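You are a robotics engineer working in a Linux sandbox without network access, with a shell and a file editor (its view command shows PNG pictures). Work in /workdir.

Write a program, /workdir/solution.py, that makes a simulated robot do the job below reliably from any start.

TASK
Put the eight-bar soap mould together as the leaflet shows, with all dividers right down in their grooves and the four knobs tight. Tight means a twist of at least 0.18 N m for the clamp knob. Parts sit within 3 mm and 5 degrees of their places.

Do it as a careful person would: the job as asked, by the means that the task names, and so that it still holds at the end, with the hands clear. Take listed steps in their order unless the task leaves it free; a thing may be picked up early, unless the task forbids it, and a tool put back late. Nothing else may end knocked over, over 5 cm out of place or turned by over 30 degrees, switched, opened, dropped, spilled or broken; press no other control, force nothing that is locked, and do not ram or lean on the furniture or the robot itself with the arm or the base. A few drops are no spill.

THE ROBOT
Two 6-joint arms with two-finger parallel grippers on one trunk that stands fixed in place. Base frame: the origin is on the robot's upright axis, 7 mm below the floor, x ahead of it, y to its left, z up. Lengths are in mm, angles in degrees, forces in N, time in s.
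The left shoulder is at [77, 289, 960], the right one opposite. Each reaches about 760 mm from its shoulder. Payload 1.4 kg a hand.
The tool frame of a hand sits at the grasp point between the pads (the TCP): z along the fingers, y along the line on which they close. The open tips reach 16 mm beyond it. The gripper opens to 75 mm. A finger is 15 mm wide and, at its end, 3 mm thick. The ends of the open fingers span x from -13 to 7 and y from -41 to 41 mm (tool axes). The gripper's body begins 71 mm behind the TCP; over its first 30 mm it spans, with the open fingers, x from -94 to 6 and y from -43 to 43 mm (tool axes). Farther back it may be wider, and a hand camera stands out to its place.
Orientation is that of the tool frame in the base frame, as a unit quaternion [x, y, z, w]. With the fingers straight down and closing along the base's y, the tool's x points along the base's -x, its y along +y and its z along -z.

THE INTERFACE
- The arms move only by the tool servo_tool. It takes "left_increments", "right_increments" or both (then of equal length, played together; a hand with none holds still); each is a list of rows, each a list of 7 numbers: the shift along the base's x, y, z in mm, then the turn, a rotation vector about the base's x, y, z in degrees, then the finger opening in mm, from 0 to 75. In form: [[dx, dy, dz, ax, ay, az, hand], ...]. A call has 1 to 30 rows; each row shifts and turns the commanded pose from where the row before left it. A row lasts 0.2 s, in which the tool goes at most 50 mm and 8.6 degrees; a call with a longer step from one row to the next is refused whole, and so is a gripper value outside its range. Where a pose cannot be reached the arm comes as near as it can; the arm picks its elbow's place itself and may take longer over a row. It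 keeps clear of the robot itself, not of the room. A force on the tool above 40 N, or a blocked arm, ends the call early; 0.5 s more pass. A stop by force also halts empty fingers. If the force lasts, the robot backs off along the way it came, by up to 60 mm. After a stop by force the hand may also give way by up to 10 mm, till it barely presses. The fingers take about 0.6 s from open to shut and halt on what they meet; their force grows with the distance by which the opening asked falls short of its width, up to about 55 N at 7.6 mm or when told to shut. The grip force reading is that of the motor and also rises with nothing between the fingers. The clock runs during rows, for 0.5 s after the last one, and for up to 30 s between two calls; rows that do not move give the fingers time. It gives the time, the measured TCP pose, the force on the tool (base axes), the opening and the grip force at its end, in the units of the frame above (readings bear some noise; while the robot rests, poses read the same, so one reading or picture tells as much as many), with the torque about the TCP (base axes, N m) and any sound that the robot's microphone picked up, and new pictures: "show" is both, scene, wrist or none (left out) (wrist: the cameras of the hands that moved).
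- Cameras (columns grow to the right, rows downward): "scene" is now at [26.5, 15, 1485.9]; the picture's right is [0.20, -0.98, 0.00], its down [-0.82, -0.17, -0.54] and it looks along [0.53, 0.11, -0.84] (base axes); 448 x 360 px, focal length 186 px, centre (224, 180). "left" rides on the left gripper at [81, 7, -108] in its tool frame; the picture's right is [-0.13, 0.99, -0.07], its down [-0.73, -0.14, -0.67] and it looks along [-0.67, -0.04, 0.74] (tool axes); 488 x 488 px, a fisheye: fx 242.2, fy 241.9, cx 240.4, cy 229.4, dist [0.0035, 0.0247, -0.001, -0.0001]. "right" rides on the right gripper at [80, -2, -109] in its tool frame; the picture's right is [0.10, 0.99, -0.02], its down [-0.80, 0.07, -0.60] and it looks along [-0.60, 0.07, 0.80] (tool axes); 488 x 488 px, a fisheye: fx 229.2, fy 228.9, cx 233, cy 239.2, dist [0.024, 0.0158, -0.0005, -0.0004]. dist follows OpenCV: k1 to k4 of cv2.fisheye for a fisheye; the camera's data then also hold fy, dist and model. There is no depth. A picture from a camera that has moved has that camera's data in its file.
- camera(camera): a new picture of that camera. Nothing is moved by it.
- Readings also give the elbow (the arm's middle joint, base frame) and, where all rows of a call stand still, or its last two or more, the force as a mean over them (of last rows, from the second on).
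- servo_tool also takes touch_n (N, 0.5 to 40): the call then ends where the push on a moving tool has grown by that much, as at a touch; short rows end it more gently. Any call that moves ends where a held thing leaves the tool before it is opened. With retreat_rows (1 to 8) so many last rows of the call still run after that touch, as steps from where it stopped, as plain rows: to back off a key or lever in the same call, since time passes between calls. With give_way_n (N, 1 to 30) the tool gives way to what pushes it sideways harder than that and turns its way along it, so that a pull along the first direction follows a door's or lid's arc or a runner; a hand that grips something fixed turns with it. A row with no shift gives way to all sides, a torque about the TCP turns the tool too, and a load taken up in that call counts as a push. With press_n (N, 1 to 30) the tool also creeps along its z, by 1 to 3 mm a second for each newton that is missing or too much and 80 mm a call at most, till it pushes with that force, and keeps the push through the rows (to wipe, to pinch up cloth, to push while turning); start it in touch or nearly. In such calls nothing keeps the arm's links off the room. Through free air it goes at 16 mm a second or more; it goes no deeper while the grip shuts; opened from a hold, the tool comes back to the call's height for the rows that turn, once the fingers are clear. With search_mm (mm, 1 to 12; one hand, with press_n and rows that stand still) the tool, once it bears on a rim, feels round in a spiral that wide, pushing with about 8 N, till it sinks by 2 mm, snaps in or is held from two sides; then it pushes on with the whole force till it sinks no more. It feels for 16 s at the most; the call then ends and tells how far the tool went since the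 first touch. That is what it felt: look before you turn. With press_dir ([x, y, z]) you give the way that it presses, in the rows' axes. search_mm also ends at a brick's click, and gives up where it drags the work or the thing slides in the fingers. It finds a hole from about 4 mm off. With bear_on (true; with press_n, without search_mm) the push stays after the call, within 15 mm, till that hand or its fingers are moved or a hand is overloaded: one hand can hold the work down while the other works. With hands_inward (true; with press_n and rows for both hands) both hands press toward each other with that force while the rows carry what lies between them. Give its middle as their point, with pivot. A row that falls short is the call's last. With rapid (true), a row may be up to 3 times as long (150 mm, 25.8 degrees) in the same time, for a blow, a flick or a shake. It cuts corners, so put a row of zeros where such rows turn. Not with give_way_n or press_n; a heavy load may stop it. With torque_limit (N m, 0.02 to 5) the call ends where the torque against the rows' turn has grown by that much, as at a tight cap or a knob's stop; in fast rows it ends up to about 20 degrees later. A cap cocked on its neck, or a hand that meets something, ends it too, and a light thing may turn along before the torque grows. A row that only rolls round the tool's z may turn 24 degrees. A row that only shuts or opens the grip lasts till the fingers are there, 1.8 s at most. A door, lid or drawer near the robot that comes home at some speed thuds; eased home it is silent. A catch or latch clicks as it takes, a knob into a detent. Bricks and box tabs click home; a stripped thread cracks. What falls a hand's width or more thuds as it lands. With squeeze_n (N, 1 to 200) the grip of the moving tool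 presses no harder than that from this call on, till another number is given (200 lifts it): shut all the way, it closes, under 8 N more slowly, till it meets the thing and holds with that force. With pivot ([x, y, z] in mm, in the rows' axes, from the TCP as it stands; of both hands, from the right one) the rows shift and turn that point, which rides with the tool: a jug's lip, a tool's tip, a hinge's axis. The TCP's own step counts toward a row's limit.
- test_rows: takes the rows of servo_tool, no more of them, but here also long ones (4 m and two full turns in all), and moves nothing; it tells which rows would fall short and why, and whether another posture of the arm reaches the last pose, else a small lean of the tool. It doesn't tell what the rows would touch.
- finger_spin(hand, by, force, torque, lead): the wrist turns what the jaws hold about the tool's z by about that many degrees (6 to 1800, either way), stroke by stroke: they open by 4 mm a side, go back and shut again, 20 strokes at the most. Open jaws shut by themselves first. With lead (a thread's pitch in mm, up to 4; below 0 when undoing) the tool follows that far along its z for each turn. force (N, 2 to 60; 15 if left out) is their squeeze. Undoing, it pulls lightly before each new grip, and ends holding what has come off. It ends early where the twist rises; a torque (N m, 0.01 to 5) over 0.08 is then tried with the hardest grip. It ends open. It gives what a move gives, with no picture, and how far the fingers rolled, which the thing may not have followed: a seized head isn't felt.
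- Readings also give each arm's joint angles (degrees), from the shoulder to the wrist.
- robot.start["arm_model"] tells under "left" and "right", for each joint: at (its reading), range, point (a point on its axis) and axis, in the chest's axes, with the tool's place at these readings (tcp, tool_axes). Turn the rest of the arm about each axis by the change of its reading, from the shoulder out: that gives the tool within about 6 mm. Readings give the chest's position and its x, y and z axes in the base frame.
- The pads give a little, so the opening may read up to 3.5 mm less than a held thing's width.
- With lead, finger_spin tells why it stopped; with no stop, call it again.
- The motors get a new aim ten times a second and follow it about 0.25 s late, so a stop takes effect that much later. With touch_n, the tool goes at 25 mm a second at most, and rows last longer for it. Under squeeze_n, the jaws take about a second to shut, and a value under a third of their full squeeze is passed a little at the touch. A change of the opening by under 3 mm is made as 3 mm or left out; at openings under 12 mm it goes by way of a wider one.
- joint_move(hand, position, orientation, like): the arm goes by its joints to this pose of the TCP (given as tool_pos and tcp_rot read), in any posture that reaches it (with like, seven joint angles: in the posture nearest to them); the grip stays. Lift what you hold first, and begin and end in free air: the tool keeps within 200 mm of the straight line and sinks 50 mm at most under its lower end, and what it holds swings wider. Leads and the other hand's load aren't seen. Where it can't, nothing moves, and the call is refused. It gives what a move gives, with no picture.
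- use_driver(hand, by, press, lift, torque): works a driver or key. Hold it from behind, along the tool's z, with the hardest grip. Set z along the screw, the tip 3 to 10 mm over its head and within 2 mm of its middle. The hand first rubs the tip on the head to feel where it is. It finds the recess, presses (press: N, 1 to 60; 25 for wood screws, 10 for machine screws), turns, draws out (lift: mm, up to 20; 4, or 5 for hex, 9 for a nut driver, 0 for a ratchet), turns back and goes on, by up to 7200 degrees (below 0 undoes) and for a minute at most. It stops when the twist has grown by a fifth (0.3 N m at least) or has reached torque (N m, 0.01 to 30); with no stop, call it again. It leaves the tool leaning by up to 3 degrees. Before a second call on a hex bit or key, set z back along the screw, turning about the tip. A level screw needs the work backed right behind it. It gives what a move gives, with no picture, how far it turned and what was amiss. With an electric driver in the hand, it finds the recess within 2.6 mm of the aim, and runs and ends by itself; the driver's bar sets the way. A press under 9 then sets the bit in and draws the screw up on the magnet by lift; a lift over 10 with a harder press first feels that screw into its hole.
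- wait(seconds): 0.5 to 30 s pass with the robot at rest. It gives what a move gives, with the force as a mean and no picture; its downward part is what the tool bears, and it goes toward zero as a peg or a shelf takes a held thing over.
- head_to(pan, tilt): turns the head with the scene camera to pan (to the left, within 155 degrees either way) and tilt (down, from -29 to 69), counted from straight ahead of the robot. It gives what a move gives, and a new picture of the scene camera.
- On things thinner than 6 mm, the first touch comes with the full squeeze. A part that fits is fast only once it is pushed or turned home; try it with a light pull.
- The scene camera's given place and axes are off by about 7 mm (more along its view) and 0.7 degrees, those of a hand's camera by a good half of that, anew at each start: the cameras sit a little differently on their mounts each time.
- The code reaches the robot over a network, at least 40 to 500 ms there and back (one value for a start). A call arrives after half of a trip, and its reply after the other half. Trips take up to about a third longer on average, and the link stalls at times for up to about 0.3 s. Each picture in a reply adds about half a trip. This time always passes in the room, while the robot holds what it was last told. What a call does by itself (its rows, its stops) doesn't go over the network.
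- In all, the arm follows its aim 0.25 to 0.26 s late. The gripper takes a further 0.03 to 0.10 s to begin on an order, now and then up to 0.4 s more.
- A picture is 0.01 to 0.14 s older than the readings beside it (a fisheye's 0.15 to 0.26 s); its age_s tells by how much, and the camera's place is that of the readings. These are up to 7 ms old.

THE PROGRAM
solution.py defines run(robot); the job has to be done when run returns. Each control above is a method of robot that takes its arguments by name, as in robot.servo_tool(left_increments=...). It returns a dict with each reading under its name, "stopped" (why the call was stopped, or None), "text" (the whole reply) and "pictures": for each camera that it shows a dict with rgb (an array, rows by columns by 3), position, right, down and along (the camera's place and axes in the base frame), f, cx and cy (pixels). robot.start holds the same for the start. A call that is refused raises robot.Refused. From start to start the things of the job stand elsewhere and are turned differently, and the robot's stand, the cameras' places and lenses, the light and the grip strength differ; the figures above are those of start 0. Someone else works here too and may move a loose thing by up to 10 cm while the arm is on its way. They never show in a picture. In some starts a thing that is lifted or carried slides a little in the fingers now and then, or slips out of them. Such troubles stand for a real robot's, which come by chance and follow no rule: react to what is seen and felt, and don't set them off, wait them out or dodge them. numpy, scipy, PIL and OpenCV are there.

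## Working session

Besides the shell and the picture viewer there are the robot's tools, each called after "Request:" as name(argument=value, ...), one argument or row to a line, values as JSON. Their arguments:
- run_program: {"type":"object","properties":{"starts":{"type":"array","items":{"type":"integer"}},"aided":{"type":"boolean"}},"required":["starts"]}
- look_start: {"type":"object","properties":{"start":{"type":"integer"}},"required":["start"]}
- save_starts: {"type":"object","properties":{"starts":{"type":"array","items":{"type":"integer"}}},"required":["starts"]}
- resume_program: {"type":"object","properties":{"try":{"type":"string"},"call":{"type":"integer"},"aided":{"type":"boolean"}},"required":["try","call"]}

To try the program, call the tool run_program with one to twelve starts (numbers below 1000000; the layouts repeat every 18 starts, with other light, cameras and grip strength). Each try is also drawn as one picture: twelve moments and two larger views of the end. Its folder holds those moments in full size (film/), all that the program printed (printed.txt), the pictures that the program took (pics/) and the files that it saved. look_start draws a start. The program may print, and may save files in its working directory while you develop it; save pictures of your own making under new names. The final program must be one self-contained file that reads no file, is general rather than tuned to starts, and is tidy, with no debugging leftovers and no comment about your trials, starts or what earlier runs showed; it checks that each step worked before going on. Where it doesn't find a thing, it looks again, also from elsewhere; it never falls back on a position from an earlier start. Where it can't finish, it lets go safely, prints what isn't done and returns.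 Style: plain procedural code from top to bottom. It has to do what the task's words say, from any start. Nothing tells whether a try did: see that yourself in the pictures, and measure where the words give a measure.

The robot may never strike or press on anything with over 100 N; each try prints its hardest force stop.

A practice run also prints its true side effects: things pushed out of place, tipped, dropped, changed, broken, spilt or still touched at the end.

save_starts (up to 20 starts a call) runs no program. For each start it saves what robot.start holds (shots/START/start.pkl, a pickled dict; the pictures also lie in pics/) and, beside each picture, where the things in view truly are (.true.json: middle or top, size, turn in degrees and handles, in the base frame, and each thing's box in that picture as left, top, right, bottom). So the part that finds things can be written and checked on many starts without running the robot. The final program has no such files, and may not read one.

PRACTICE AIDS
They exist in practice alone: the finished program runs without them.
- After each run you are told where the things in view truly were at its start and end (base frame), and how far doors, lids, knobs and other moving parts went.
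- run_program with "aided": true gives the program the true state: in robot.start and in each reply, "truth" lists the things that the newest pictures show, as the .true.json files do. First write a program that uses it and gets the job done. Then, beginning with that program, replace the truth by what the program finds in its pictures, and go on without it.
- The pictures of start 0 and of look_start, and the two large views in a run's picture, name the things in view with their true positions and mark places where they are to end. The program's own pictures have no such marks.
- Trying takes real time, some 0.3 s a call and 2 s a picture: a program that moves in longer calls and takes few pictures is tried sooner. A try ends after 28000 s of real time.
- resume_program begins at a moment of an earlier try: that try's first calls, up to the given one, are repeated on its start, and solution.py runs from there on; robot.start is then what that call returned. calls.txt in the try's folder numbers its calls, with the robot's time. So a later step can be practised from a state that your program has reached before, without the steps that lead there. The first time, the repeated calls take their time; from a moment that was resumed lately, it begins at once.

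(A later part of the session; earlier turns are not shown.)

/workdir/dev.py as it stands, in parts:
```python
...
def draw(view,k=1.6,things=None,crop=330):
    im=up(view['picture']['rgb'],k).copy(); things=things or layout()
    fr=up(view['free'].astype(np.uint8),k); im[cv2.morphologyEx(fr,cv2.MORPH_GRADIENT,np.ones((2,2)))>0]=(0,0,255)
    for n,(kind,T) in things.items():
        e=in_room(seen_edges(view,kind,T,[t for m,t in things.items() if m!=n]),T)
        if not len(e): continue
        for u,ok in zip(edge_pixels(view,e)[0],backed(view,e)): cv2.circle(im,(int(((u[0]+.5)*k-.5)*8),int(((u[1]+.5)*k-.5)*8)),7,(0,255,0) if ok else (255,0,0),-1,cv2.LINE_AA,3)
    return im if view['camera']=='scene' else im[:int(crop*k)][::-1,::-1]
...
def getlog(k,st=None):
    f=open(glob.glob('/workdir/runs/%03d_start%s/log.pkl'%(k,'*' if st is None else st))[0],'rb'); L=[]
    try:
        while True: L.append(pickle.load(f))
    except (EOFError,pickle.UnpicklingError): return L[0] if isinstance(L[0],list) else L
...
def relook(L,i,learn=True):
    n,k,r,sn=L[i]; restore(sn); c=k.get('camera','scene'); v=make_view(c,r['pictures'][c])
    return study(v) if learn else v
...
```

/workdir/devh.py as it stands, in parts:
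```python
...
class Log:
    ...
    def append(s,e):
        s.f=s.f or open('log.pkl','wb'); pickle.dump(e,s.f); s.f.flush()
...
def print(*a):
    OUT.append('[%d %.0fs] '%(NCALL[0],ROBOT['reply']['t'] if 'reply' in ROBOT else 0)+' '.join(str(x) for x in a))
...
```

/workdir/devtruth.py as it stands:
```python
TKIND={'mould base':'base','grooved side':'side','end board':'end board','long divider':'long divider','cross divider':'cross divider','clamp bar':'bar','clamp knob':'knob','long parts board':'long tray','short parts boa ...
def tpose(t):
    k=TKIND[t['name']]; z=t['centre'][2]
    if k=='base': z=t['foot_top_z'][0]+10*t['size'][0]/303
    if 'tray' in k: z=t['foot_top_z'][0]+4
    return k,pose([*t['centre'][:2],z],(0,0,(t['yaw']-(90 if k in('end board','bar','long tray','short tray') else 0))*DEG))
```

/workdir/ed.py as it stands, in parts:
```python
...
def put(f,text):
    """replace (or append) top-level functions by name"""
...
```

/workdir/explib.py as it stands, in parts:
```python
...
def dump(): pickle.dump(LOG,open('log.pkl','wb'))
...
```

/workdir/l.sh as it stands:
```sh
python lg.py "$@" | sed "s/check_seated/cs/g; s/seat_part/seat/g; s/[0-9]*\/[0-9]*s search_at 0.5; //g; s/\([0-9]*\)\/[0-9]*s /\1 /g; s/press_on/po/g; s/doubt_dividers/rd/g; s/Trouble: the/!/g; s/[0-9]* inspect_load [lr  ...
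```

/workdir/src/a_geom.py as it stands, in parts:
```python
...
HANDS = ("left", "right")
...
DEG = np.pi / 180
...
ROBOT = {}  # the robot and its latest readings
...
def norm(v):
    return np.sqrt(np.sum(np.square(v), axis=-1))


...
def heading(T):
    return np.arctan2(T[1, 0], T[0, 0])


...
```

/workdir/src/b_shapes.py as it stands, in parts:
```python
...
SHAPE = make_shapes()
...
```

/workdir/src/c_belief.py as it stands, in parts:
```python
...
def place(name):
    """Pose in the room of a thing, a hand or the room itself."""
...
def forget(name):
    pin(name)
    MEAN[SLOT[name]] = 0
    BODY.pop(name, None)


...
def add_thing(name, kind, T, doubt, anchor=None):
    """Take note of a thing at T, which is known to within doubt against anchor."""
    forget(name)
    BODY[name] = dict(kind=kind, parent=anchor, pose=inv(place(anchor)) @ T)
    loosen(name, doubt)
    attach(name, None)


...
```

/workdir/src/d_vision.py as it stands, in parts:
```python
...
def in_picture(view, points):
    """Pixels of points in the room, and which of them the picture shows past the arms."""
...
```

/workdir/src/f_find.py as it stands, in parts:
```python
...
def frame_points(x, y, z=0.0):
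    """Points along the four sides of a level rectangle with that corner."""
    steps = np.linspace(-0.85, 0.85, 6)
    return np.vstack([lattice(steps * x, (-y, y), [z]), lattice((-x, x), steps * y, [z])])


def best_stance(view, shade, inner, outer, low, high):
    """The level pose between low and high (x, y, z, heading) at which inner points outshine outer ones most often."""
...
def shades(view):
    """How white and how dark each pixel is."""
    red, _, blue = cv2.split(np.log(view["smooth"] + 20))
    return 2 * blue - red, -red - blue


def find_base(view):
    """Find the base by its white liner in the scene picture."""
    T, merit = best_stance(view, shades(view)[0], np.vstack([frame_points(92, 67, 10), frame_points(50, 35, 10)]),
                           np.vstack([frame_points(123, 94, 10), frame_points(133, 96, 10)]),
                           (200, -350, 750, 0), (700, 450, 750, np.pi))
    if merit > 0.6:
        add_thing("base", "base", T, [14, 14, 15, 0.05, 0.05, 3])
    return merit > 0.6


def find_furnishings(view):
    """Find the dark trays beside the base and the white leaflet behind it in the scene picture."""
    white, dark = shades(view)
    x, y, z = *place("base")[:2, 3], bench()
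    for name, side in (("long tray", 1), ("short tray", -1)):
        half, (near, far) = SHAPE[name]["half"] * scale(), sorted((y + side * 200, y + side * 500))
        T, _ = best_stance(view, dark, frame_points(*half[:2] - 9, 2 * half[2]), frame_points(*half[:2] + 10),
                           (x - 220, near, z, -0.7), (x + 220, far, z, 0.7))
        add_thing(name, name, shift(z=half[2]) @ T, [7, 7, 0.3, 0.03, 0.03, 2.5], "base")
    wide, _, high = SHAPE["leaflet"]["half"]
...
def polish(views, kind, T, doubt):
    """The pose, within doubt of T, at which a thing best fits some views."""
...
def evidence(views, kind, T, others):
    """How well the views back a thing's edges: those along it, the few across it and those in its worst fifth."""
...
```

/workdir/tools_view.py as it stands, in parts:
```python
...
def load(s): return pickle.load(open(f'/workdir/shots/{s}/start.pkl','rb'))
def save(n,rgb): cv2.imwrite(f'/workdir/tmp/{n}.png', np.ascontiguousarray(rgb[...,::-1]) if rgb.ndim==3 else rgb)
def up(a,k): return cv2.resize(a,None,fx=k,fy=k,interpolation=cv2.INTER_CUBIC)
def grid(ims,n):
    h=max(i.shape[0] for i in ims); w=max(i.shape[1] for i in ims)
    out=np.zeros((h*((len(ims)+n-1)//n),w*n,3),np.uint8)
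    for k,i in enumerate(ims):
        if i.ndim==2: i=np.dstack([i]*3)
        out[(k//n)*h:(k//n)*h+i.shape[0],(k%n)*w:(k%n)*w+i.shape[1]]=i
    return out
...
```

```bash
cd /workdir && cat > t_sc3.py <<'E'
from dev import *
S=pickle.load(open('tmp/scenes.pkl','rb'))
rows=[]
for k,st,e,(B,s) in S:
    v=relook([e],0,False)
    white,dark=shades(v)
    res=[]
    for y0 in range(-350,450,200):
        T,m=best_stance(v,white,np.vstack([frame_points(92, 67, 10), frame_points(50, 35, 10)]),np.vstack([frame_points(123, 94, 10), frame_points(133, 96, 10)]),(200,y0,750,0),(700,y0+200,750,np.pi))
        x,y,z=*T[:2,3],740; ms=[m]
        for name, side in (("long tray", 1), ("short tray", -1)):
            half, (near, far) = SHAPE[name]["half"], sorted((y + side * 200, y + side * 500))
            ms.append(best_stance(v, dark, frame_points(*half[:2] - 9, 2 * half[2]), frame_points(*half[:2] + 10),(x - 220, near, z, -0.7), (x + 220, far, z, 0.7))[1])
        res.append((norm(T[:2,3]-B[:2,3]),ms))
    good=[r for r in res if r[0]<30]; bad=[r for r in res if r[0]>=60]
    g=max(good,key=lambda r:r[1][0])[1] if good else [0,0,0]
    b1=max(r[1][0] for r in bad); b2=max(sum(r[1]) for r in bad)
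    rows.append((st,*g,b1,sum(g),b2,*B[:2,3],heading(B)/DEG%180))
R=np.array(rows)
print(R[np.argsort(R[:,1]-R[:,4])][:14]); print(R[np.argsort(R[:,5]-R[:,6])][:6]); print(R.min(0),R.max(0))
E
python t_sc3.py
```

```text
[[ 33.     0.     0.     0.     0.73   0.     1.99 507.   205.   173.  ]
 [ 79.     0.67   0.51   0.79   0.7    1.97   1.78 377.   251.   106.  ]
 [ 15.     0.64   0.77   0.79   0.64   2.2    2.06 507.   205.   173.  ]
 [ 58.     0.84   0.72   0.79   0.8    2.35   2.03 456.   -63.    66.  ]
 [ 60.     0.75   0.79   0.85   0.69   2.4    2.33 475.    10.    82.  ]
 [187.     0.8    0.4    0.82   0.74   2.02   1.73 377.   251.   106.  ]
 [ 82.     0.73   0.66   0.79   0.66   2.18   1.97 393.   152.   173.  ]
 [ 13.     0.87   0.6    0.71   0.79   2.18   1.88 365.   227.   110.  ]
 [  6.     0.81   0.79   0.78   0.73   2.38   2.3  475.    10.    82.  ]
 [ 10.     0.82   0.71   0.79   0.73   2.31   1.99 393.   152.   173.  ]
 [  4.     0.83   0.69   0.77   0.73   2.29   1.96 456.   -63.    66.  ]
 [ 35.     0.84   0.8    0.88   0.75   2.52   2.29 540.   152.    99.  ]
 [184.     0.84   0.77   0.85   0.74   2.47   2.18 456.   -63.    66.  ]
 [ 44.     0.69   0.68   0.84   0.59   2.21   2.11 511.   107.    82.  ]]
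[[ 33.     0.     0.     0.     0.73   0.     1.99 507.   205.   173.  ]
 [ 60.     0.75   0.79   0.85   0.69   2.4    2.33 475.    10.    82.  ]
 [  6.     0.81   0.79   0.78   0.73   2.38   2.3  475.    10.    82.  ]
 [ 44.     0.69   0.68   0.84   0.59   2.21   2.11 511.   107.    82.  ]
 [ 65.     0.81   0.63   0.76   0.71   2.2    2.11 489.    99.    85.  ]
 [188.     0.82   0.72   0.87   0.7    2.4    2.29 511.   107.    82.  ]]
[  0.     0.     0.     0.     0.52   0.     1.4  338.   -63.     2.  ] [195.     0.87   0.85   0.92   0.8    2.58   2.37 540.   251.   173.  ]
```

```bash
cd /workdir && cat > t_sc3.py <<'E'
from dev import *
S=pickle.load(open('tmp/scenes.pkl','rb'))
rows=[];ims=[];ALL=[]
for k,st,e,(B,s) in S:
    v=relook([e],0,False)
    white,dark=shades(v)
    res=[]
    for y0 in range(-350,450,200):
        T,m=best_stance(v,white,np.vstack([frame_points(92, 67, 10), frame_points(50, 35, 10)]),np.vstack([frame_points(123, 94, 10), frame_points(133, 96, 10)]),(200,y0,750,0),(700,y0+200,750,np.pi))
        x,y,z=*T[:2,3],740; ms=[m]
        for name, side in (("long tray", 1), ("short tray", -1)):
            half, (near, far) = SHAPE[name]["half"], sorted((y + side * 200, y + side * 500))
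            ms.append(best_stance(v, dark, frame_points(*half[:2] - 9, 2 * half[2]), frame_points(*half[:2] + 10),(x - 220, near, z, -0.7), (x + 220, far, z, 0.7))[1])
        T=polish([v],'base',T,[6,6,15,.1,.1,2]); ms.append(evidence([v],'base',T,[]))
        res.append((norm(T[:2,3]-B[:2,3]),ms,T))
    ALL.append((st,res))
    good=[r for r in res if r[0]<30]; bad=[r for r in res if r[0]>=60]
    g=max(good,key=lambda r:r[1][0])[1] if good else [0,0,0,0]
    rows.append((st,g[0],max(r[1][0] for r in bad),g[3],max(r[1][3] for r in bad),g[0]+g[3],max(r[1][0]+r[1][3] for r in bad)))
    if st in (33,15,79,82,44,60):
        T=min(res,key=lambda r:r[0])[2]
        im=draw(v,4,{'base':('base',T)}); u=in_picture(v,B[None,:3,3])[0][0]*4; x,y=int(u[0]),int(u[1])
        ims+=[up(v['picture']['rgb'],4)[y-170:y+170,x-190:x+190],im[y-170:y+170,x-190:x+190]]
R=np.array(rows); pickle.dump(ALL,open('tmp/cands.pkl','wb'))
print(R[np.argsort(R[:,3]-R[:,4])][:8]); print(R[np.argsort(R[:,5]-R[:,6])][:6]); print(R.min(0),R.max(0))
save('a',grid(ims,4))
E
python t_sc3.py
```

```text
[[71.    0.    0.74  0.    0.25  0.    0.96]
 [ 2.    0.    0.53  0.    0.24  0.    0.78]
 [33.    0.    0.73  0.    0.23  0.    0.96]
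 [89.    0.83  0.72  0.32  0.25  1.15  0.92]
 [17.    0.82  0.71  0.31  0.22  1.13  0.92]
 [39.    0.86  0.65  0.37  0.24  1.23  0.88]
 [20.    0.87  0.61  0.34  0.2   1.21  0.81]
 [35.    0.84  0.75  0.37  0.23  1.22  0.93]]
[[33.    0.    0.73  0.    0.23  0.    0.96]
 [71.    0.    0.74  0.    0.25  0.    0.96]
 [ 2.    0.    0.53  0.    0.24  0.    0.78]
 [17.    0.82  0.71  0.31  0.22  1.13  0.92]
 [89.    0.83  0.72  0.32  0.25  1.15  0.92]
 [65.    0.81  0.71  0.49  0.32  1.3   1.03]]
[0.   0.   0.52 0.   0.14 0.   0.69] [195.     0.87   0.8    0.84   0.36   1.66   1.05]
```

View /workdir/tmp/a.png

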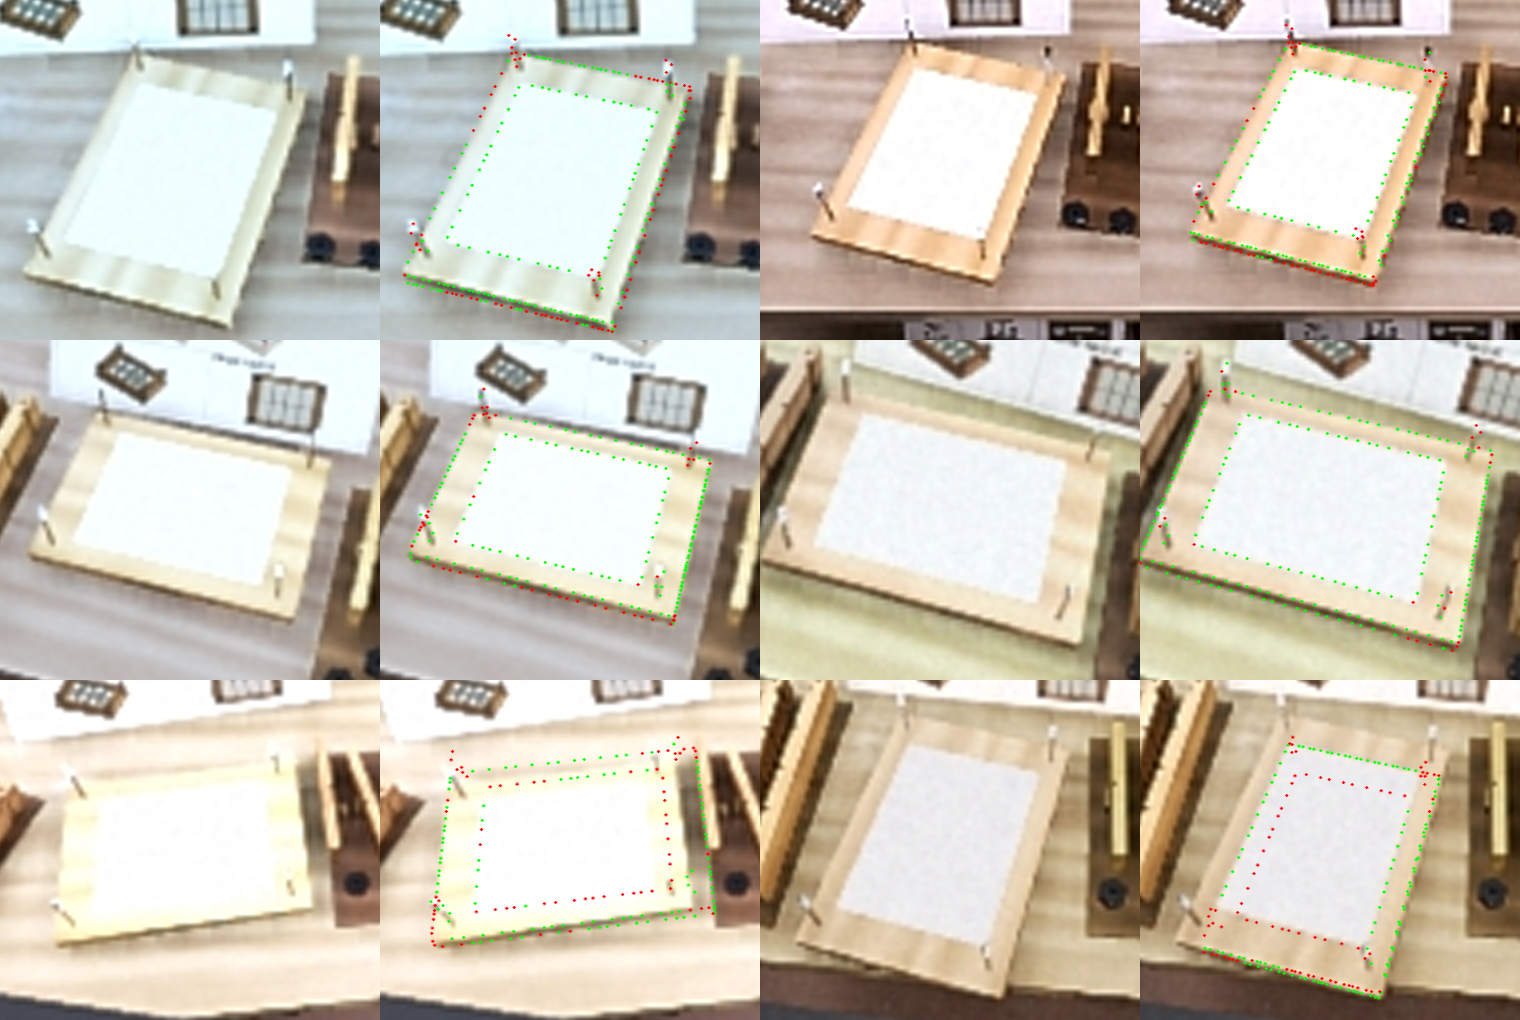

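```bash
cd /workdir && cat ed.py && grep -n "LAST_SEEN =\|WHITE =\|^ROBOT\|^BODY\|^ARM" src/*.py && grep -n "def wake" -A22 src/*.py && grep -n "def add_thing" -A22 src/*.py
```

```text
import glob
def sub(f,a,b,n=1):
    f=glob.glob('/workdir/src/%s*'%f)[0] if len(f)==1 else f
    s=open(f).read(); assert s.count(a)>=1,(f,a); open(f,'w').write(s.replace(a,b,n))
def put(f,text):
    """replace (or append) top-level functions by name"""
    import re
    f=glob.glob('/workdir/src/%s*'%f)[0]; s=open(f).read().rstrip('\n')+'\n\n\n'; last=None
    for blk in text.strip('\n').split('\n\n\n'):
        m=re.match(r'def (\w+)\(',blk); k=s.find('\ndef %s('%m.group(1)) if m else -1
        if k>=0: e=s.find('\n\n\n',k+1); s=s[:k+1]+blk+s[e:]; last=k+1+len(blk)+3
        else:
            p=len(s) if last is None else last; s=s[:p]+blk+'\n\n\n'+s[p:]; last=p+len(blk)+3
    open(f,'w').write(s.rstrip('\n')+'\n')
def drop(f,*names):
    f=glob.glob('/workdir/src/%s*'%f)[0]; s=open(f).read().rstrip('\n')+'\n\n\n'
    for n in names:
        k=s.index('\ndef %s('%n); e=s.find('\n\n\n',k+1); s=s[:k+1]+s[e+3:]
    open(f,'w').write(s.rstrip('\n')+'\n')
src/a_geom.py:21:ROBOT = {}  # the robot and its latest readings
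src/a_geom.py:22:ARM = {hand: {} for hand in HANDS}  # each arm's build, command and load
src/a_geom.py:23:WHITE = {}  # how each camera renders white
src/a_geom.py:24:BODY = {}  # the things on the bench, by name
src/a_geom.py:25:LAST_SEEN = {}  # where to look first for a part of each kind
src/c_belief.py:5:ARM_DOUBTS = {"offset": [2.2 * DEG] * 6,  # of the joints' zeros
src/e_motion.py:71:def wake(robot):
src/e_motion.py-72-    ROBOT.update(robot=robot, reply=robot.start)
src/e_motion.py-73-    for hand, arm in ARM.items():
src/e_motion.py-74-        read_arm_build(hand, robot.start)
src/e_motion.py-75-        q, width = read_joints(hand, robot.start), robot.start[f"{hand}_grip_width"]
src/e_motion.py-76-        arm.update(read=q, command=q, sent=forward(hand, q), way=np.zeros(6), lag=FIRST_LAG.copy(),
src/e_motion.py-77-                   droop=FIRST_LAG.mean(0), tweak=np.zeros(6), width=width, opening=min(width, 75.0),
src/e_motion.py-78-                   mount=inv(forward(hand, q)) @ picture_pose(robot.start["pictures"][hand]))
src/e_motion.py-79-
src/e_motion.py-80-
src/e_motion.py-81-def order(control, **arguments):
src/e_motion.py-82-    """Call one of the robot's controls and take in its readings."""
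src/e_motion.py-83-    reply = ROBOT["reply"] = getattr(ROBOT["robot"], control)(**arguments)
src/e_motion.py-84-    for hand in HANDS:
src/e_motion.py-85-        note_joints(hand, read_joints(hand, reply))
src/e_motion.py-86-        ARM[hand]["width"] = reply[f"{hand}_grip_width"]
src/e_motion.py-87-    return reply
src/e_motion.py-88-
src/e_motion.py-89-
src/e_motion.py-90-def send(hand, commands, openings=(), **options):
src/e_motion.py-91-    """Run through joint commands, one a row, the first ones with these openings. Tells whether all of them ran."""
src/e_motion.py-92-    arm, rows, poses = ARM[hand], [], [ARM[hand]["sent"]]
src/e_motion.py-93-    units, pace = np.array([1, 1, 1, DEG, DEG, DEG]), 3 if options.get("rapid") else 1
src/c_belief.py:120:def add_thing(name, kind, T, doubt, anchor=None):
src/c_belief.py-121-    """Take note of a thing at T, which is known to within doubt against anchor."""
src/c_belief.py-122-    forget(name)
src/c_belief.py-123-    BODY[name] = dict(kind=kind, parent=anchor, pose=inv(place(anchor)) @ T)
src/c_belief.py-124-    loosen(name, doubt)
src/c_belief.py-125-    attach(name, None)
src/c_belief.py-126-
src/c_belief.py-127-
src/c_belief.py-128-def loosen(name, doubt, frame=None):
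src/c_belief.py-129-    """Admit that a thing may have moved (mm and degrees) in the axes of frame, or in its own."""
src/c_belief.py-130-    carry = np.eye(6) if frame is None else adjoint(inv(place(name)) @ frame)
src/c_belief.py-131-    spread = carry * (np.array(doubt) * [1, 1, 1, DEG, DEG, DEG])
src/c_belief.py-132-    COV[SLOT[name], SLOT[name]] += spread @ spread.T
src/c_belief.py-133-
src/c_belief.py-134-
src/c_belief.py-135-def redefine(key, slope):
src/c_belief.py-136-    """Let a slot of the filter stand for the error that has this slope."""
src/c_belief.py-137-    change = np.eye(len(MEAN))
src/c_belief.py-138-    change[SLOT[key]] = slope
src/c_belief.py-139-    COV[:] = change @ COV @ change.T
src/c_belief.py-140-    MEAN[SLOT[key]] = 0
src/c_belief.py-141-
src/c_belief.py-142-
```

```bash
cd /workdir && grep -n '"scene"' src/*.py | cut -c1-170; python - <<'E'
from ed import *
put('f','''
def find_base(view):
    """Find the base in the scene picture by its white liner and its edges. Spots tried in vain count for less."""
    inner = np.vstack([frame_points(92, 67, 10), frame_points(50, 35, 10)])
    outer = np.vstack([frame_points(123, 94, 10), frame_points(133, 96, 10)])
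    guesses, tried = [], ROBOT.setdefault("base guesses", [])
    forget("base")
    for y in range(-350, 300, 100):
        T, merit = best_stance(view, shades(view)[0], inner, outer, (200, y, 750, 0), (700, y + 200, 750, np.pi))
        if merit > 0.5:
            merit += evidence([view], "base", polish([view], "base", T, [6, 6, 15, 0.1, 0.1, 2]), [])
            guesses.append((merit - 0.2 * sum(norm(T[:2, 3] - spot) < 60 for spot in tried), T))
    merit, T = max(guesses, key=lambda guess: guess[0], default=(0, None))
    if merit < 0.9 - 0.2 * len(tried):
        return False
    add_thing("base", "base", T, [14, 14, 15, 0.05, 0.05, 3])
    tried.append(T[:2, 3])
    return True
''')
E
cat > t_sc4.py <<'E'
from dev import *
S=pickle.load(open('tmp/scenes.pkl','rb'))
rows=[]
for k,st,e,(B,s) in S:
    v=relook([e],0,False); ROBOT.pop('base guesses',None); t=time.process_time()
    ok=find_base(v); T=place('base') if ok else np.eye(4)
    rows.append((st,ok,*(T[:2,3]-B[:2,3]),((heading(T)-heading(B))/DEG+90)%180-90,time.process_time()-t))
R=np.array(rows); print(R[np.argsort(-norm(R[:,2:4]))][:5]); print(R.min(0),R.max(0)); print(R[R[:,0]==79])
E
python t_sc4.py; grep -n "def forget" -A10 src/*.py
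```

```text
src/c_belief.py:13:DOUBTS.update({("scene", "mount"): [6, 6, 10] + [0.7 * DEG] * 3, ("scene", "lens"): [1, 1, 0.004], "scale": [0.05]})
src/f_find.py:463:        scene = snapshot_of("scene")
[[ 33.     1.    32.8   18.63  -1.36   1.62]
 [ 82.     1.    20.4   14.68  -0.01   1.41]
 [ 71.     1.   -25.01  -2.     1.03   1.81]
 [185.     1.     7.94  23.7   -1.63   1.56]
 [ 13.     1.    -9.01  23.    -0.61   1.45]]
[  0.     1.   -25.01 -15.24  -6.     1.29] [195.     1.    32.8   24.25   2.77   1.9 ]
[[79.    1.    5.19 -8.53 -0.03  1.46]]
src/c_belief.py:109:def forget(name):
src/c_belief.py-110-    pin(name)
src/c_belief.py-111-    MEAN[SLOT[name]] = 0
src/c_belief.py-112-    BODY.pop(name, None)
src/c_belief.py-113-
src/c_belief.py-114-
src/c_belief.py-115-def pin(name):
src/c_belief.py-116-    """Take a thing's pose on its parent as known."""
src/c_belief.py-117-    COV[SLOT[name], :] = COV[:, SLOT[name]] = 0
src/c_belief.py-118-
src/c_belief.py-119-
```

```bash
cd /workdir && ./l.sh 022 81 540 600 | cut -c1-1500; echo; ./l.sh 022 89 790 830 | cut -c1-1500; echo; ./l.sh 022 65 610 740 | cut -c1-2000
```

```text
; ii569 cs B2 !!#571; 571 ! arm was stopped on its way !!#572; 573 cs B2 !!#575; 575 ! arm was stopped on its way !!#576; 577 cs B2; 578 po B2 1.0 12.0 !!#579; 579 ! arm was stopped on its way; 581 cs B2; 586 rd 1.0; 586 take K1 r; 596 seat r K1; 598 inspect_load r

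; 801 take K2 l; 811 ! fingers did not get round the K2; 815 search_for knob; 824 take K2 r

; i624 cs B2; 625 po B2 1.0 12.0; 634 rd 1.0; 634 take K1 l; 637 ! Kis not where it was; 641 search_for knob; 650 take K4 r; 661 seat r K4; i668 dab_on r K4 3.0; .670 start_thread r K4; 675 tighten K4; 724 rd 1.0; 724 take K1 l; 729 ! Kis not where it was; 733 search_for knob; 733 search_at 0.5
```

```bash
cd /workdir && cat > t81.py <<'E'
from dev import *
L=getlog(22,81)
for i in range(562,584):
    n,k,r=L[i][:3]
    if n=='camera': print(i,'cam',k); continue
    hs=[h for h in HANDS if h+'_increments' in k]
    print(i,n,[(h,len(k[h+'_increments'])) for h in hs],{a:b for a,b in k.items() if 'incr' not in a},r.get('stopped'),*[(np.round(r[h+'_tool_pos']),np.round(r[h+'_force']),np.round(r[h+'_joint angles'])) for h in hs])
for i in (571,): print(L[i][2]['text'][:900])
E
python t81.py | cut -c1-420; sed -n 90,330p src/e_motion.py
```

```text
562 servo_tool [('left', 15)] {} None (array([568., 134., 833.]), array([-0.,  1., -0.]), array([ 13.,  62.,   0.,  45.,  63.,  61., -71.]))
563 cam {'camera': 'left'}
564 servo_tool [('left', 15)] {} None (array([568., 134., 831.]), array([ 3., -0., -2.]), array([ 14.,  62.,   0.,  46.,  62.,  62., -71.]))
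565 cam {'camera': 'left'}
566 servo_tool [('left', 2)] {} None (array([568., 134., 843.]), array([-2.,  0., -0.]), array([ 14.,  62.,   0.,  42.,  66.,  62., -70.]))
567 servo_tool [('left', 2)] {} None (array([570., 133., 845.]), array([-5.,  1., -1.]), array([ 14.,  62.,   0.,  41.,  66.,  62., -70.]))
568 servo_tool [('left', 6)] {} None (array([573., 132., 894.]), array([-2.,  1.,  0.]), array([ 14.,  68.,   0.,  18.,  82.,  62., -69.]))
569 servo_tool [('left', 2)] {} None (array([572., 132., 890.]), array([ 3.,  0., -1.]), array([ 14.,  68.,   0.,  20.,  82.,  62., -69.]))
570 cam {'camera': 'left'}
571 servo_tool [('left', 13)] {} None (array([571., 132., 892.]), array([-3.,  1.,  0.]), array([ 14.,  68.,   0.,  19.,  82.,  62., -68.]))
572 servo_tool [('left', 2)] {} None (array([573., 130., 902.]), array([-2.,  1.,  1.]), array([ 14.,  68.,   0.,  16.,  83.,  62., -68.]))
573 servo_tool [('right', 2)] {} None (array([ 237., -468.,  994.]), array([ 2., -1.,  0.]), array([-44.,  -5.,   0., 105.,  71.,  87., -10.]))
574 cam {'camera': 'left'}
575 servo_tool [('left', 12)] {} None (array([572., 131., 902.]), array([-1.,  1.,  0.]), array([ 14.,  68.,   0.,  16.,  83.,  63., -66.]))
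576 servo_tool [('left', 2)] {} None (array([572., 131., 902.]), array([0., 0., 0.]), array([ 14.,  68.,   0.,  16.,  83.,  63., -66.]))
577 servo_tool [('right', 2)] {} None (array([ 237., -468.,  994.]), array([ 1., -1.,  0.]), array([-44.,  -5.,   0., 105.,  71.,  87., -10.]))
578 cam {'camera': 'left'}
579 servo_tool [('left', 15)] {} None (array([571., 135., 905.]), array([-0.,  1., -1.]), array([ 14.,  66.,   0.,  19.,  81.,  64., -62.]))
580 servo_tool [('left', 2)] {} None (array([569., 135., 906.]), array([0., 0., 0.]), array([ 14.,  66.,   0.,  19.,  82.,  64., -60.]))
581 servo_tool [('right', 2)] {} None (array([ 237., -468.,  994.]), array([ 1., -0., -0.]), array([-44.,  -5.,   0., 105.,  71.,  87., -10.]))
582 cam {'camera': 'left'}
583 servo_tool [('left', 12)] {} None (array([540.,  83., 915.]), array([ 4., -3.,  0.]), array([ 33.,  57.,   0.,  39.,  65., 118.,  -3.]))
t: 1282.1
left_tool_pos: [570.9, 131.6, 891.6]
left_tcp_rot: [0.653, 0.713, -0.171, 0.192]
left_force: [-2.9, 0.9, 0.0]
left_wrist_torque: [-0.06, -0.01, -0.03]
left_grip_width: 75.0
left_grip_force: 0.0
left_joint angles: [13.8, 68.2, 0.0, 19.0, 81.9, 62.1, -68.4]
left_elbow: [316.9, 237.1, 1058.0]
left hand out of reach, approached as far as the arm can: row 1 (row 1: the arm can't take that pose from this posture; short by 4.0 mm and 3.0 degrees)
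right_tool_pos: [237.0, -467.6, 993.7]
right_tcp_rot: [0.286, 0.955, -0.01, 0.079]
right_force: [2.4, -0.1, 0.6]
right_wrist_torque: [-0.07, 0.01, -0.03]
right_grip_width: 74.8
right_grip_force: 0.0
right_joint angles: [-43.7, -4.6, 0.0, 105.0, 71.0, 86.9, -10.1]
right_elbow: [58.9, -299.0, 1223.1]
left joints allow a turn about the tool's z of: [50.0, 0.0]
chest position: [-0.3, -0.0, 960.0]
chest axes: [[1.0, 0.0, 0.0], [0.0, 1.0, 0.0], [0.
def send(hand, commands, openings=(), **options):
    """Run through joint commands, one a row, the first ones with these openings. Tells whether all of them ran."""
    arm, rows, poses = ARM[hand], [], [ARM[hand]["sent"]]
    units, pace = np.array([1, 1, 1, DEG, DEG, DEG]), 3 if options.get("rapid") else 1
    for command, opening in itertools.zip_longest(commands, openings, fillvalue=arm["opening"]):
        step = gap(poses[-1], forward(hand, command)) / units
        parts = 1 + int(max(norm(step[:3]) / 48, norm(step[3:]) / 8.4) / pace)
        step = np.round(step / parts, 1)
        for _ in range(parts):
            rows.append([*map(float, step), float(opening)])
            poses.append(nudge(poses[-1], step * units))
    for first in range(0, len(rows), 30):
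        idle = ARM[OTHER[hand]]["read"]
        reply = order("servo_tool", **{f"{hand}_increments": rows[first:first + 30]}, **options)
        if reply["stopped"]:  # a stop also sets the other arm's command to where that arm is
            ARM[OTHER[hand]].update(sent=forward(OTHER[hand], idle), command=idle)
        sent, done = where_it_ended(hand, reply, poses[first:first + 31])
        arm.update(sent=sent, command=inverse(hand, sent)[0])
        if load_of(hand) and not still_holds(hand):
            raise Trouble(f"the {load_of(hand)} slipped out of the fingers")
        if not done:
            return False
    arm["command"] = commands[-1]
    return True


def where_it_ended(hand, reply, poses):
    """The commanded pose after a call that was to go through these poses, and whether it ran to its end."""
    short = re.search(r"out of reach.*row (\d+):.*short by ([\d.]+) mm and ([\d.]+) deg", reply["text"])
    if short and not reply["stopped"]:
        before, after = poses[int(short[1]) - 1:][:2]
        step = gap(after, before)
        share = (float(short[2]) + float(short[3])) / (norm(step[:3]) + norm(step[3:]) / DEG + 1e-6)
        return nudge(after, step * min(share, 1)), False
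    if reply["stopped"] or "out of reach" in reply["text"]:
        return forward(hand, ARM[hand]["read"]), False
    return poses[-1], True


def still_holds(hand):
    return ARM[hand]["width"] > 0.4 * ARM[hand]["held width"]


def bend_for(hand, q, force):
    """By how much the commands must lead the joints for the tool to push with that force."""
    frames = arm_frames(hand, q)
    points, axes = joint_lines(hand, frames)
    return np.cross(axes, frames[-1][..., None, :3, 3] - points) @ np.asarray(force, float) / 1000 / STIFFNESS


def follow(hand, path, extra=0.0, **options):
    """Go through true joint angles, one set a row, and come to rest. extra is added to the commands."""
    arm = ARM[hand]
    last, way = joints(hand), arm["way"]
    lead = np.clip(arm["command"] - arm["read"], *arm["lag"])
    commands = []
    for q in path:
        moving, rising = np.abs(q - last) > 0.12 * DEG, q > last
        moving |= (q - last) * way > 0
        way = np.where(moving, np.where(rising, 1, -1), way)
        lead = np.where(moving, np.where(rising, arm["lag"][1], arm["lag"][0]), lead)
        last = np.where(moving, q, last)
        commands.append(last - joint_error(hand, last - MEAN[SLOT[hand, "offset"]], way) + lead)
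    commands = np.array(commands) + extra
    return send(hand, [*commands, commands[-1]], **options)


def tremble(hand, path, sizes, extra=0.0):
    """Go through true joint angles with a tremor, of these sizes against the lag, that keeps the joints free."""
    arm = ARM[hand]
    swing = np.diff(FIRST_LAG, axis=0)[0] / 2 * [RNG.choice((-1, 1)), 1, -1, 1, RNG.choice((-1, 1)), 1]
    middle = path - joint_error(hand, path - MEAN[SLOT[hand, "offset"]], 0) + arm["droop"] + arm["tweak"] + extra
    done = send(hand, [*(middle + np.outer(sizes * (-1.0) ** np.arange(len(path)), swing)), middle[-1]])
    arm["way"] = np.zeros(6)
    slot = SLOT[hand, "wobble"]
    COV[slot, slot] += np.diag(0.25 * MEAN[SLOT[hand, "play"]] ** 2)
    return done


def ease_to(hand, T):
    """Bring the tool to a pose close by with a fading tremor, and learn from what is left."""
    arm, q = ARM[hand], postures(hand, [T])
    if tremble(hand, np.repeat(q, 10, 0), np.linspace(1.8, 0.4, 10)):
        arm["tweak"] = np.clip(arm["tweak"] + 0.45 * np.clip(q[0] - joints(hand), -DEG, DEG), -0.7 * DEG, 0.7 * DEG)
        arm["droop"] = np.clip(arm["droop"] + 0.15 * arm["tweak"], *(1.5 * FIRST_LAG))
        arm["tweak"] *= 0.85


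def learn_lag(hand, step):
    """After a free move that ended with this step of the joints."""
    arm = ARM[hand]
    for joint in np.flatnonzero(np.abs(step) > 0.4 * DEG):
        side = int(step[joint] > 0)
        miss = arm["command"][joint] - arm["read"][joint] - arm["lag"][side, joint]
        arm["lag"][side, joint] += 0.3 * np.clip(miss, -0.5 * DEG, 0.5 * DEG)


def eased(rows):
    """Shares of the way for a move that would take so many rows at full speed, with a soft start and stop."""
    speeds = np.ones(int(rows) + 3)
    speeds[:2] *= (0.25, 0.7)
    speeds[-3:] *= (0.75, 0.4, 0.12)
    return np.cumsum(speeds) / speeds.sum()


def postures(hand, poses):
    """Joint angles for tool poses, kept within the joints' limits."""
    limits = ARM[hand]["limits"] + MEAN[SLOT[hand, "offset"]][:, None]
    q = reach(hand, np.array(poses))[0]
    q += np.outer(np.maximum(limits[2, 0] + 3 * DEG - q[:, 2], 0), (0, -0.49, 1, -0.51, 0, 0))
    within = np.clip(q, limits[:, 0] + 1.3 * DEG, limits[:, 1] - 1.3 * DEG)
    if np.abs(within - q).max() > 5 * DEG or norm((tool(hand, within) - poses)[:, :3, 3]).max() > 15:
        raise Trouble("the arm does not reach that far")
    return within


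def glide(hand, T, speed=15.0, free=True):
    """Move the tool along a straight line, by speed mm a row."""
    start = tool(hand)
    step = gap(start, T)
    shares = eased(max(norm(step[:3]), 200 * norm(step[3:])) / speed)
    path = postures(hand, [nudge(start, step * share) for share in shares])
    done = follow(hand, path)
    if done and free:
        learn_lag(hand, path[-1] - path[-3])
    return done


def lift(hand, height, speed=12.0):
    """Go straight up by height, or as far as the arm can."""
    start = tool(hand)
    heights = np.linspace(0, height, 12)[1:]
    within = np.cumprod(reach(hand, np.array([shift(z=h) @ start for h in heights]))[1] > -DEG).sum()
    return glide(hand, shift(z=heights[max(within - 1, 0)]) @ start, speed)


def sweep(hand, a, b):
    """Rows that a move by the joints takes at full speed."""
    poses = forward(hand, np.linspace(a, b, 5))
    steps = np.array([gap(*pair) for pair in zip(poses, poses[1:])])
    return 4 * max(norm(steps[:, :3]).max() / 42, norm(steps[:, 3:]).max() / (7.8 * DEG))


def route(hand, goal):
    """Postures by which the arm gets to goal with the best gap to everything."""
    start = joints(hand)
    limits = ARM[hand]["limits"] + MEAN[SLOT[hand, "offset"]][:, None]
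    ends = path_clearance(hand, np.array([start, goal]))
    rise = np.array([0, -1, 0.3, 0.3, 0, 0]) * DEG
    detours = [[]] + [via for k in (6, 12, 20, 30)
                      for via in ([(start + goal) / 2 + k * rise], [start + k * rise, goal + k * rise])]
    detours += [[end + RNG.uniform(0, 35) * rise + RNG.normal(size=6) * 15 * DEG for end in (start, goal)]
                for _ in range(40)]
    best = (-np.inf, None)
    for detour in detours:
        stops = [start, *(np.clip(q, limits[:, 0] + 4 * DEG, limits[:, 1] - 4 * DEG) for q in detour), goal]
        path = np.vstack([np.linspace(a, b, 3 + int(3 * sweep(hand, a, b))) for a, b in zip(stops, stops[1:])])
        wanted = np.minimum(22, np.minimum(ends[0] + 60 * norm(path - start), ends[1] + 60 * norm(path - goal)) - 2)
        spare = (path_clearance(hand, path) - wanted).min()
        if spare > best[0]:
            best = (spare, stops)
        if spare >= 0:
            break
    if best[0] < -12:
        raise Trouble("there is no clear way for the arm")
    return best[1]


def travel(hand, goal):
    """Go by the joints to a posture, round whatever is in the way."""
    stops = route(hand, goal)
    ARM[hand]["tweak"] = np.zeros(6)
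    for a, b in zip(stops, stops[1:]):
        if not follow(hand, a + np.outer(eased(sweep(hand, a, b)), b - a)):
            raise Trouble("the arm was stopped on its way")


def park(hand, aside=0.0):
    goal = reach(hand, hand_pose((245, 470 * SIGN[hand], 990), 30 * DEG * SIGN[hand], 10 * DEG))[0]
    goal[0] += aside * SIGN[hand]
    if np.abs(goal - joints(hand)).max() > 8 * DEG:
        travel(hand, goal)


def trim(hand, T, within, span=15.0, tries=3):
    """Correct the tool till points span mm ahead and behind are level with T's to within so many mm."""
    probes = [(-span, 0, 20), (span, 0, 20)]
    for attempt in range(tries + 1):
        miss = norm((apply(tool(hand), probes) - apply(T, probes)) * [1, 1, 0.4]).max()
        if miss < within or attempt == tries:
            return miss
        ease_to(hand, T)


def set_fingers(hand, opening, **options):
    ARM[hand]["opening"] = float(np.clip(opening, 0, 75))
    send(hand, [ARM[hand]["command"]] * 2, **options)


def close_gently(hand, width):
    """Shut the fingers in small steps on something that wide, so that they do not knock it."""
    openings = np.arange(width - 2.9, ARM[hand]["width"] - 3.2, 3.2)[::-1]
    openings = openings[openings > 3.2]
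    ARM[hand]["opening"] = 0.0
    send(hand, [ARM[hand]["command"]] * (len(openings) + 3), openings, squeeze_n=200)


def relax(hand):
    """Stop pushing."""
    follow(hand, [joints(hand)])


def back_off(hand):
    """Get a hand clear of whatever it is close to: upward, back along its fingers or by raising the arm."""
    relax(hand)
    if path_clearance(hand, joints(hand)[None])[0] > 20:
        return
    if not load_of(hand):
        set_fingers(hand, ARM[hand]["width"] + 12, squeeze_n=200)
    start, shares = tool(hand), eased(7)
    ways = [(-5, joints(hand) + np.outer(shares, (0, -8, 0, 0, 0, 0)) * DEG)]
    for merit, way in ((8, UP), (0, unit(UP - start[:3, 2])), (0, -start[:3, 2])):
        with contextlib.suppress(Trouble):
            ways.append((merit, postures(hand, [pose(60 * share * way) @ start for share in shares])))
    follow(hand, max(ways, key=lambda way: way[0] + path_clearance(hand, way[1]).mean())[1])


def snapshot_of(camera):
    return make_view(camera, ROBOT["robot"].camera(camera=camera)["pictures"][camera])


def look(camera):
    """Take a picture and learn from it."""
    return study(snapshot_of(camera))
```

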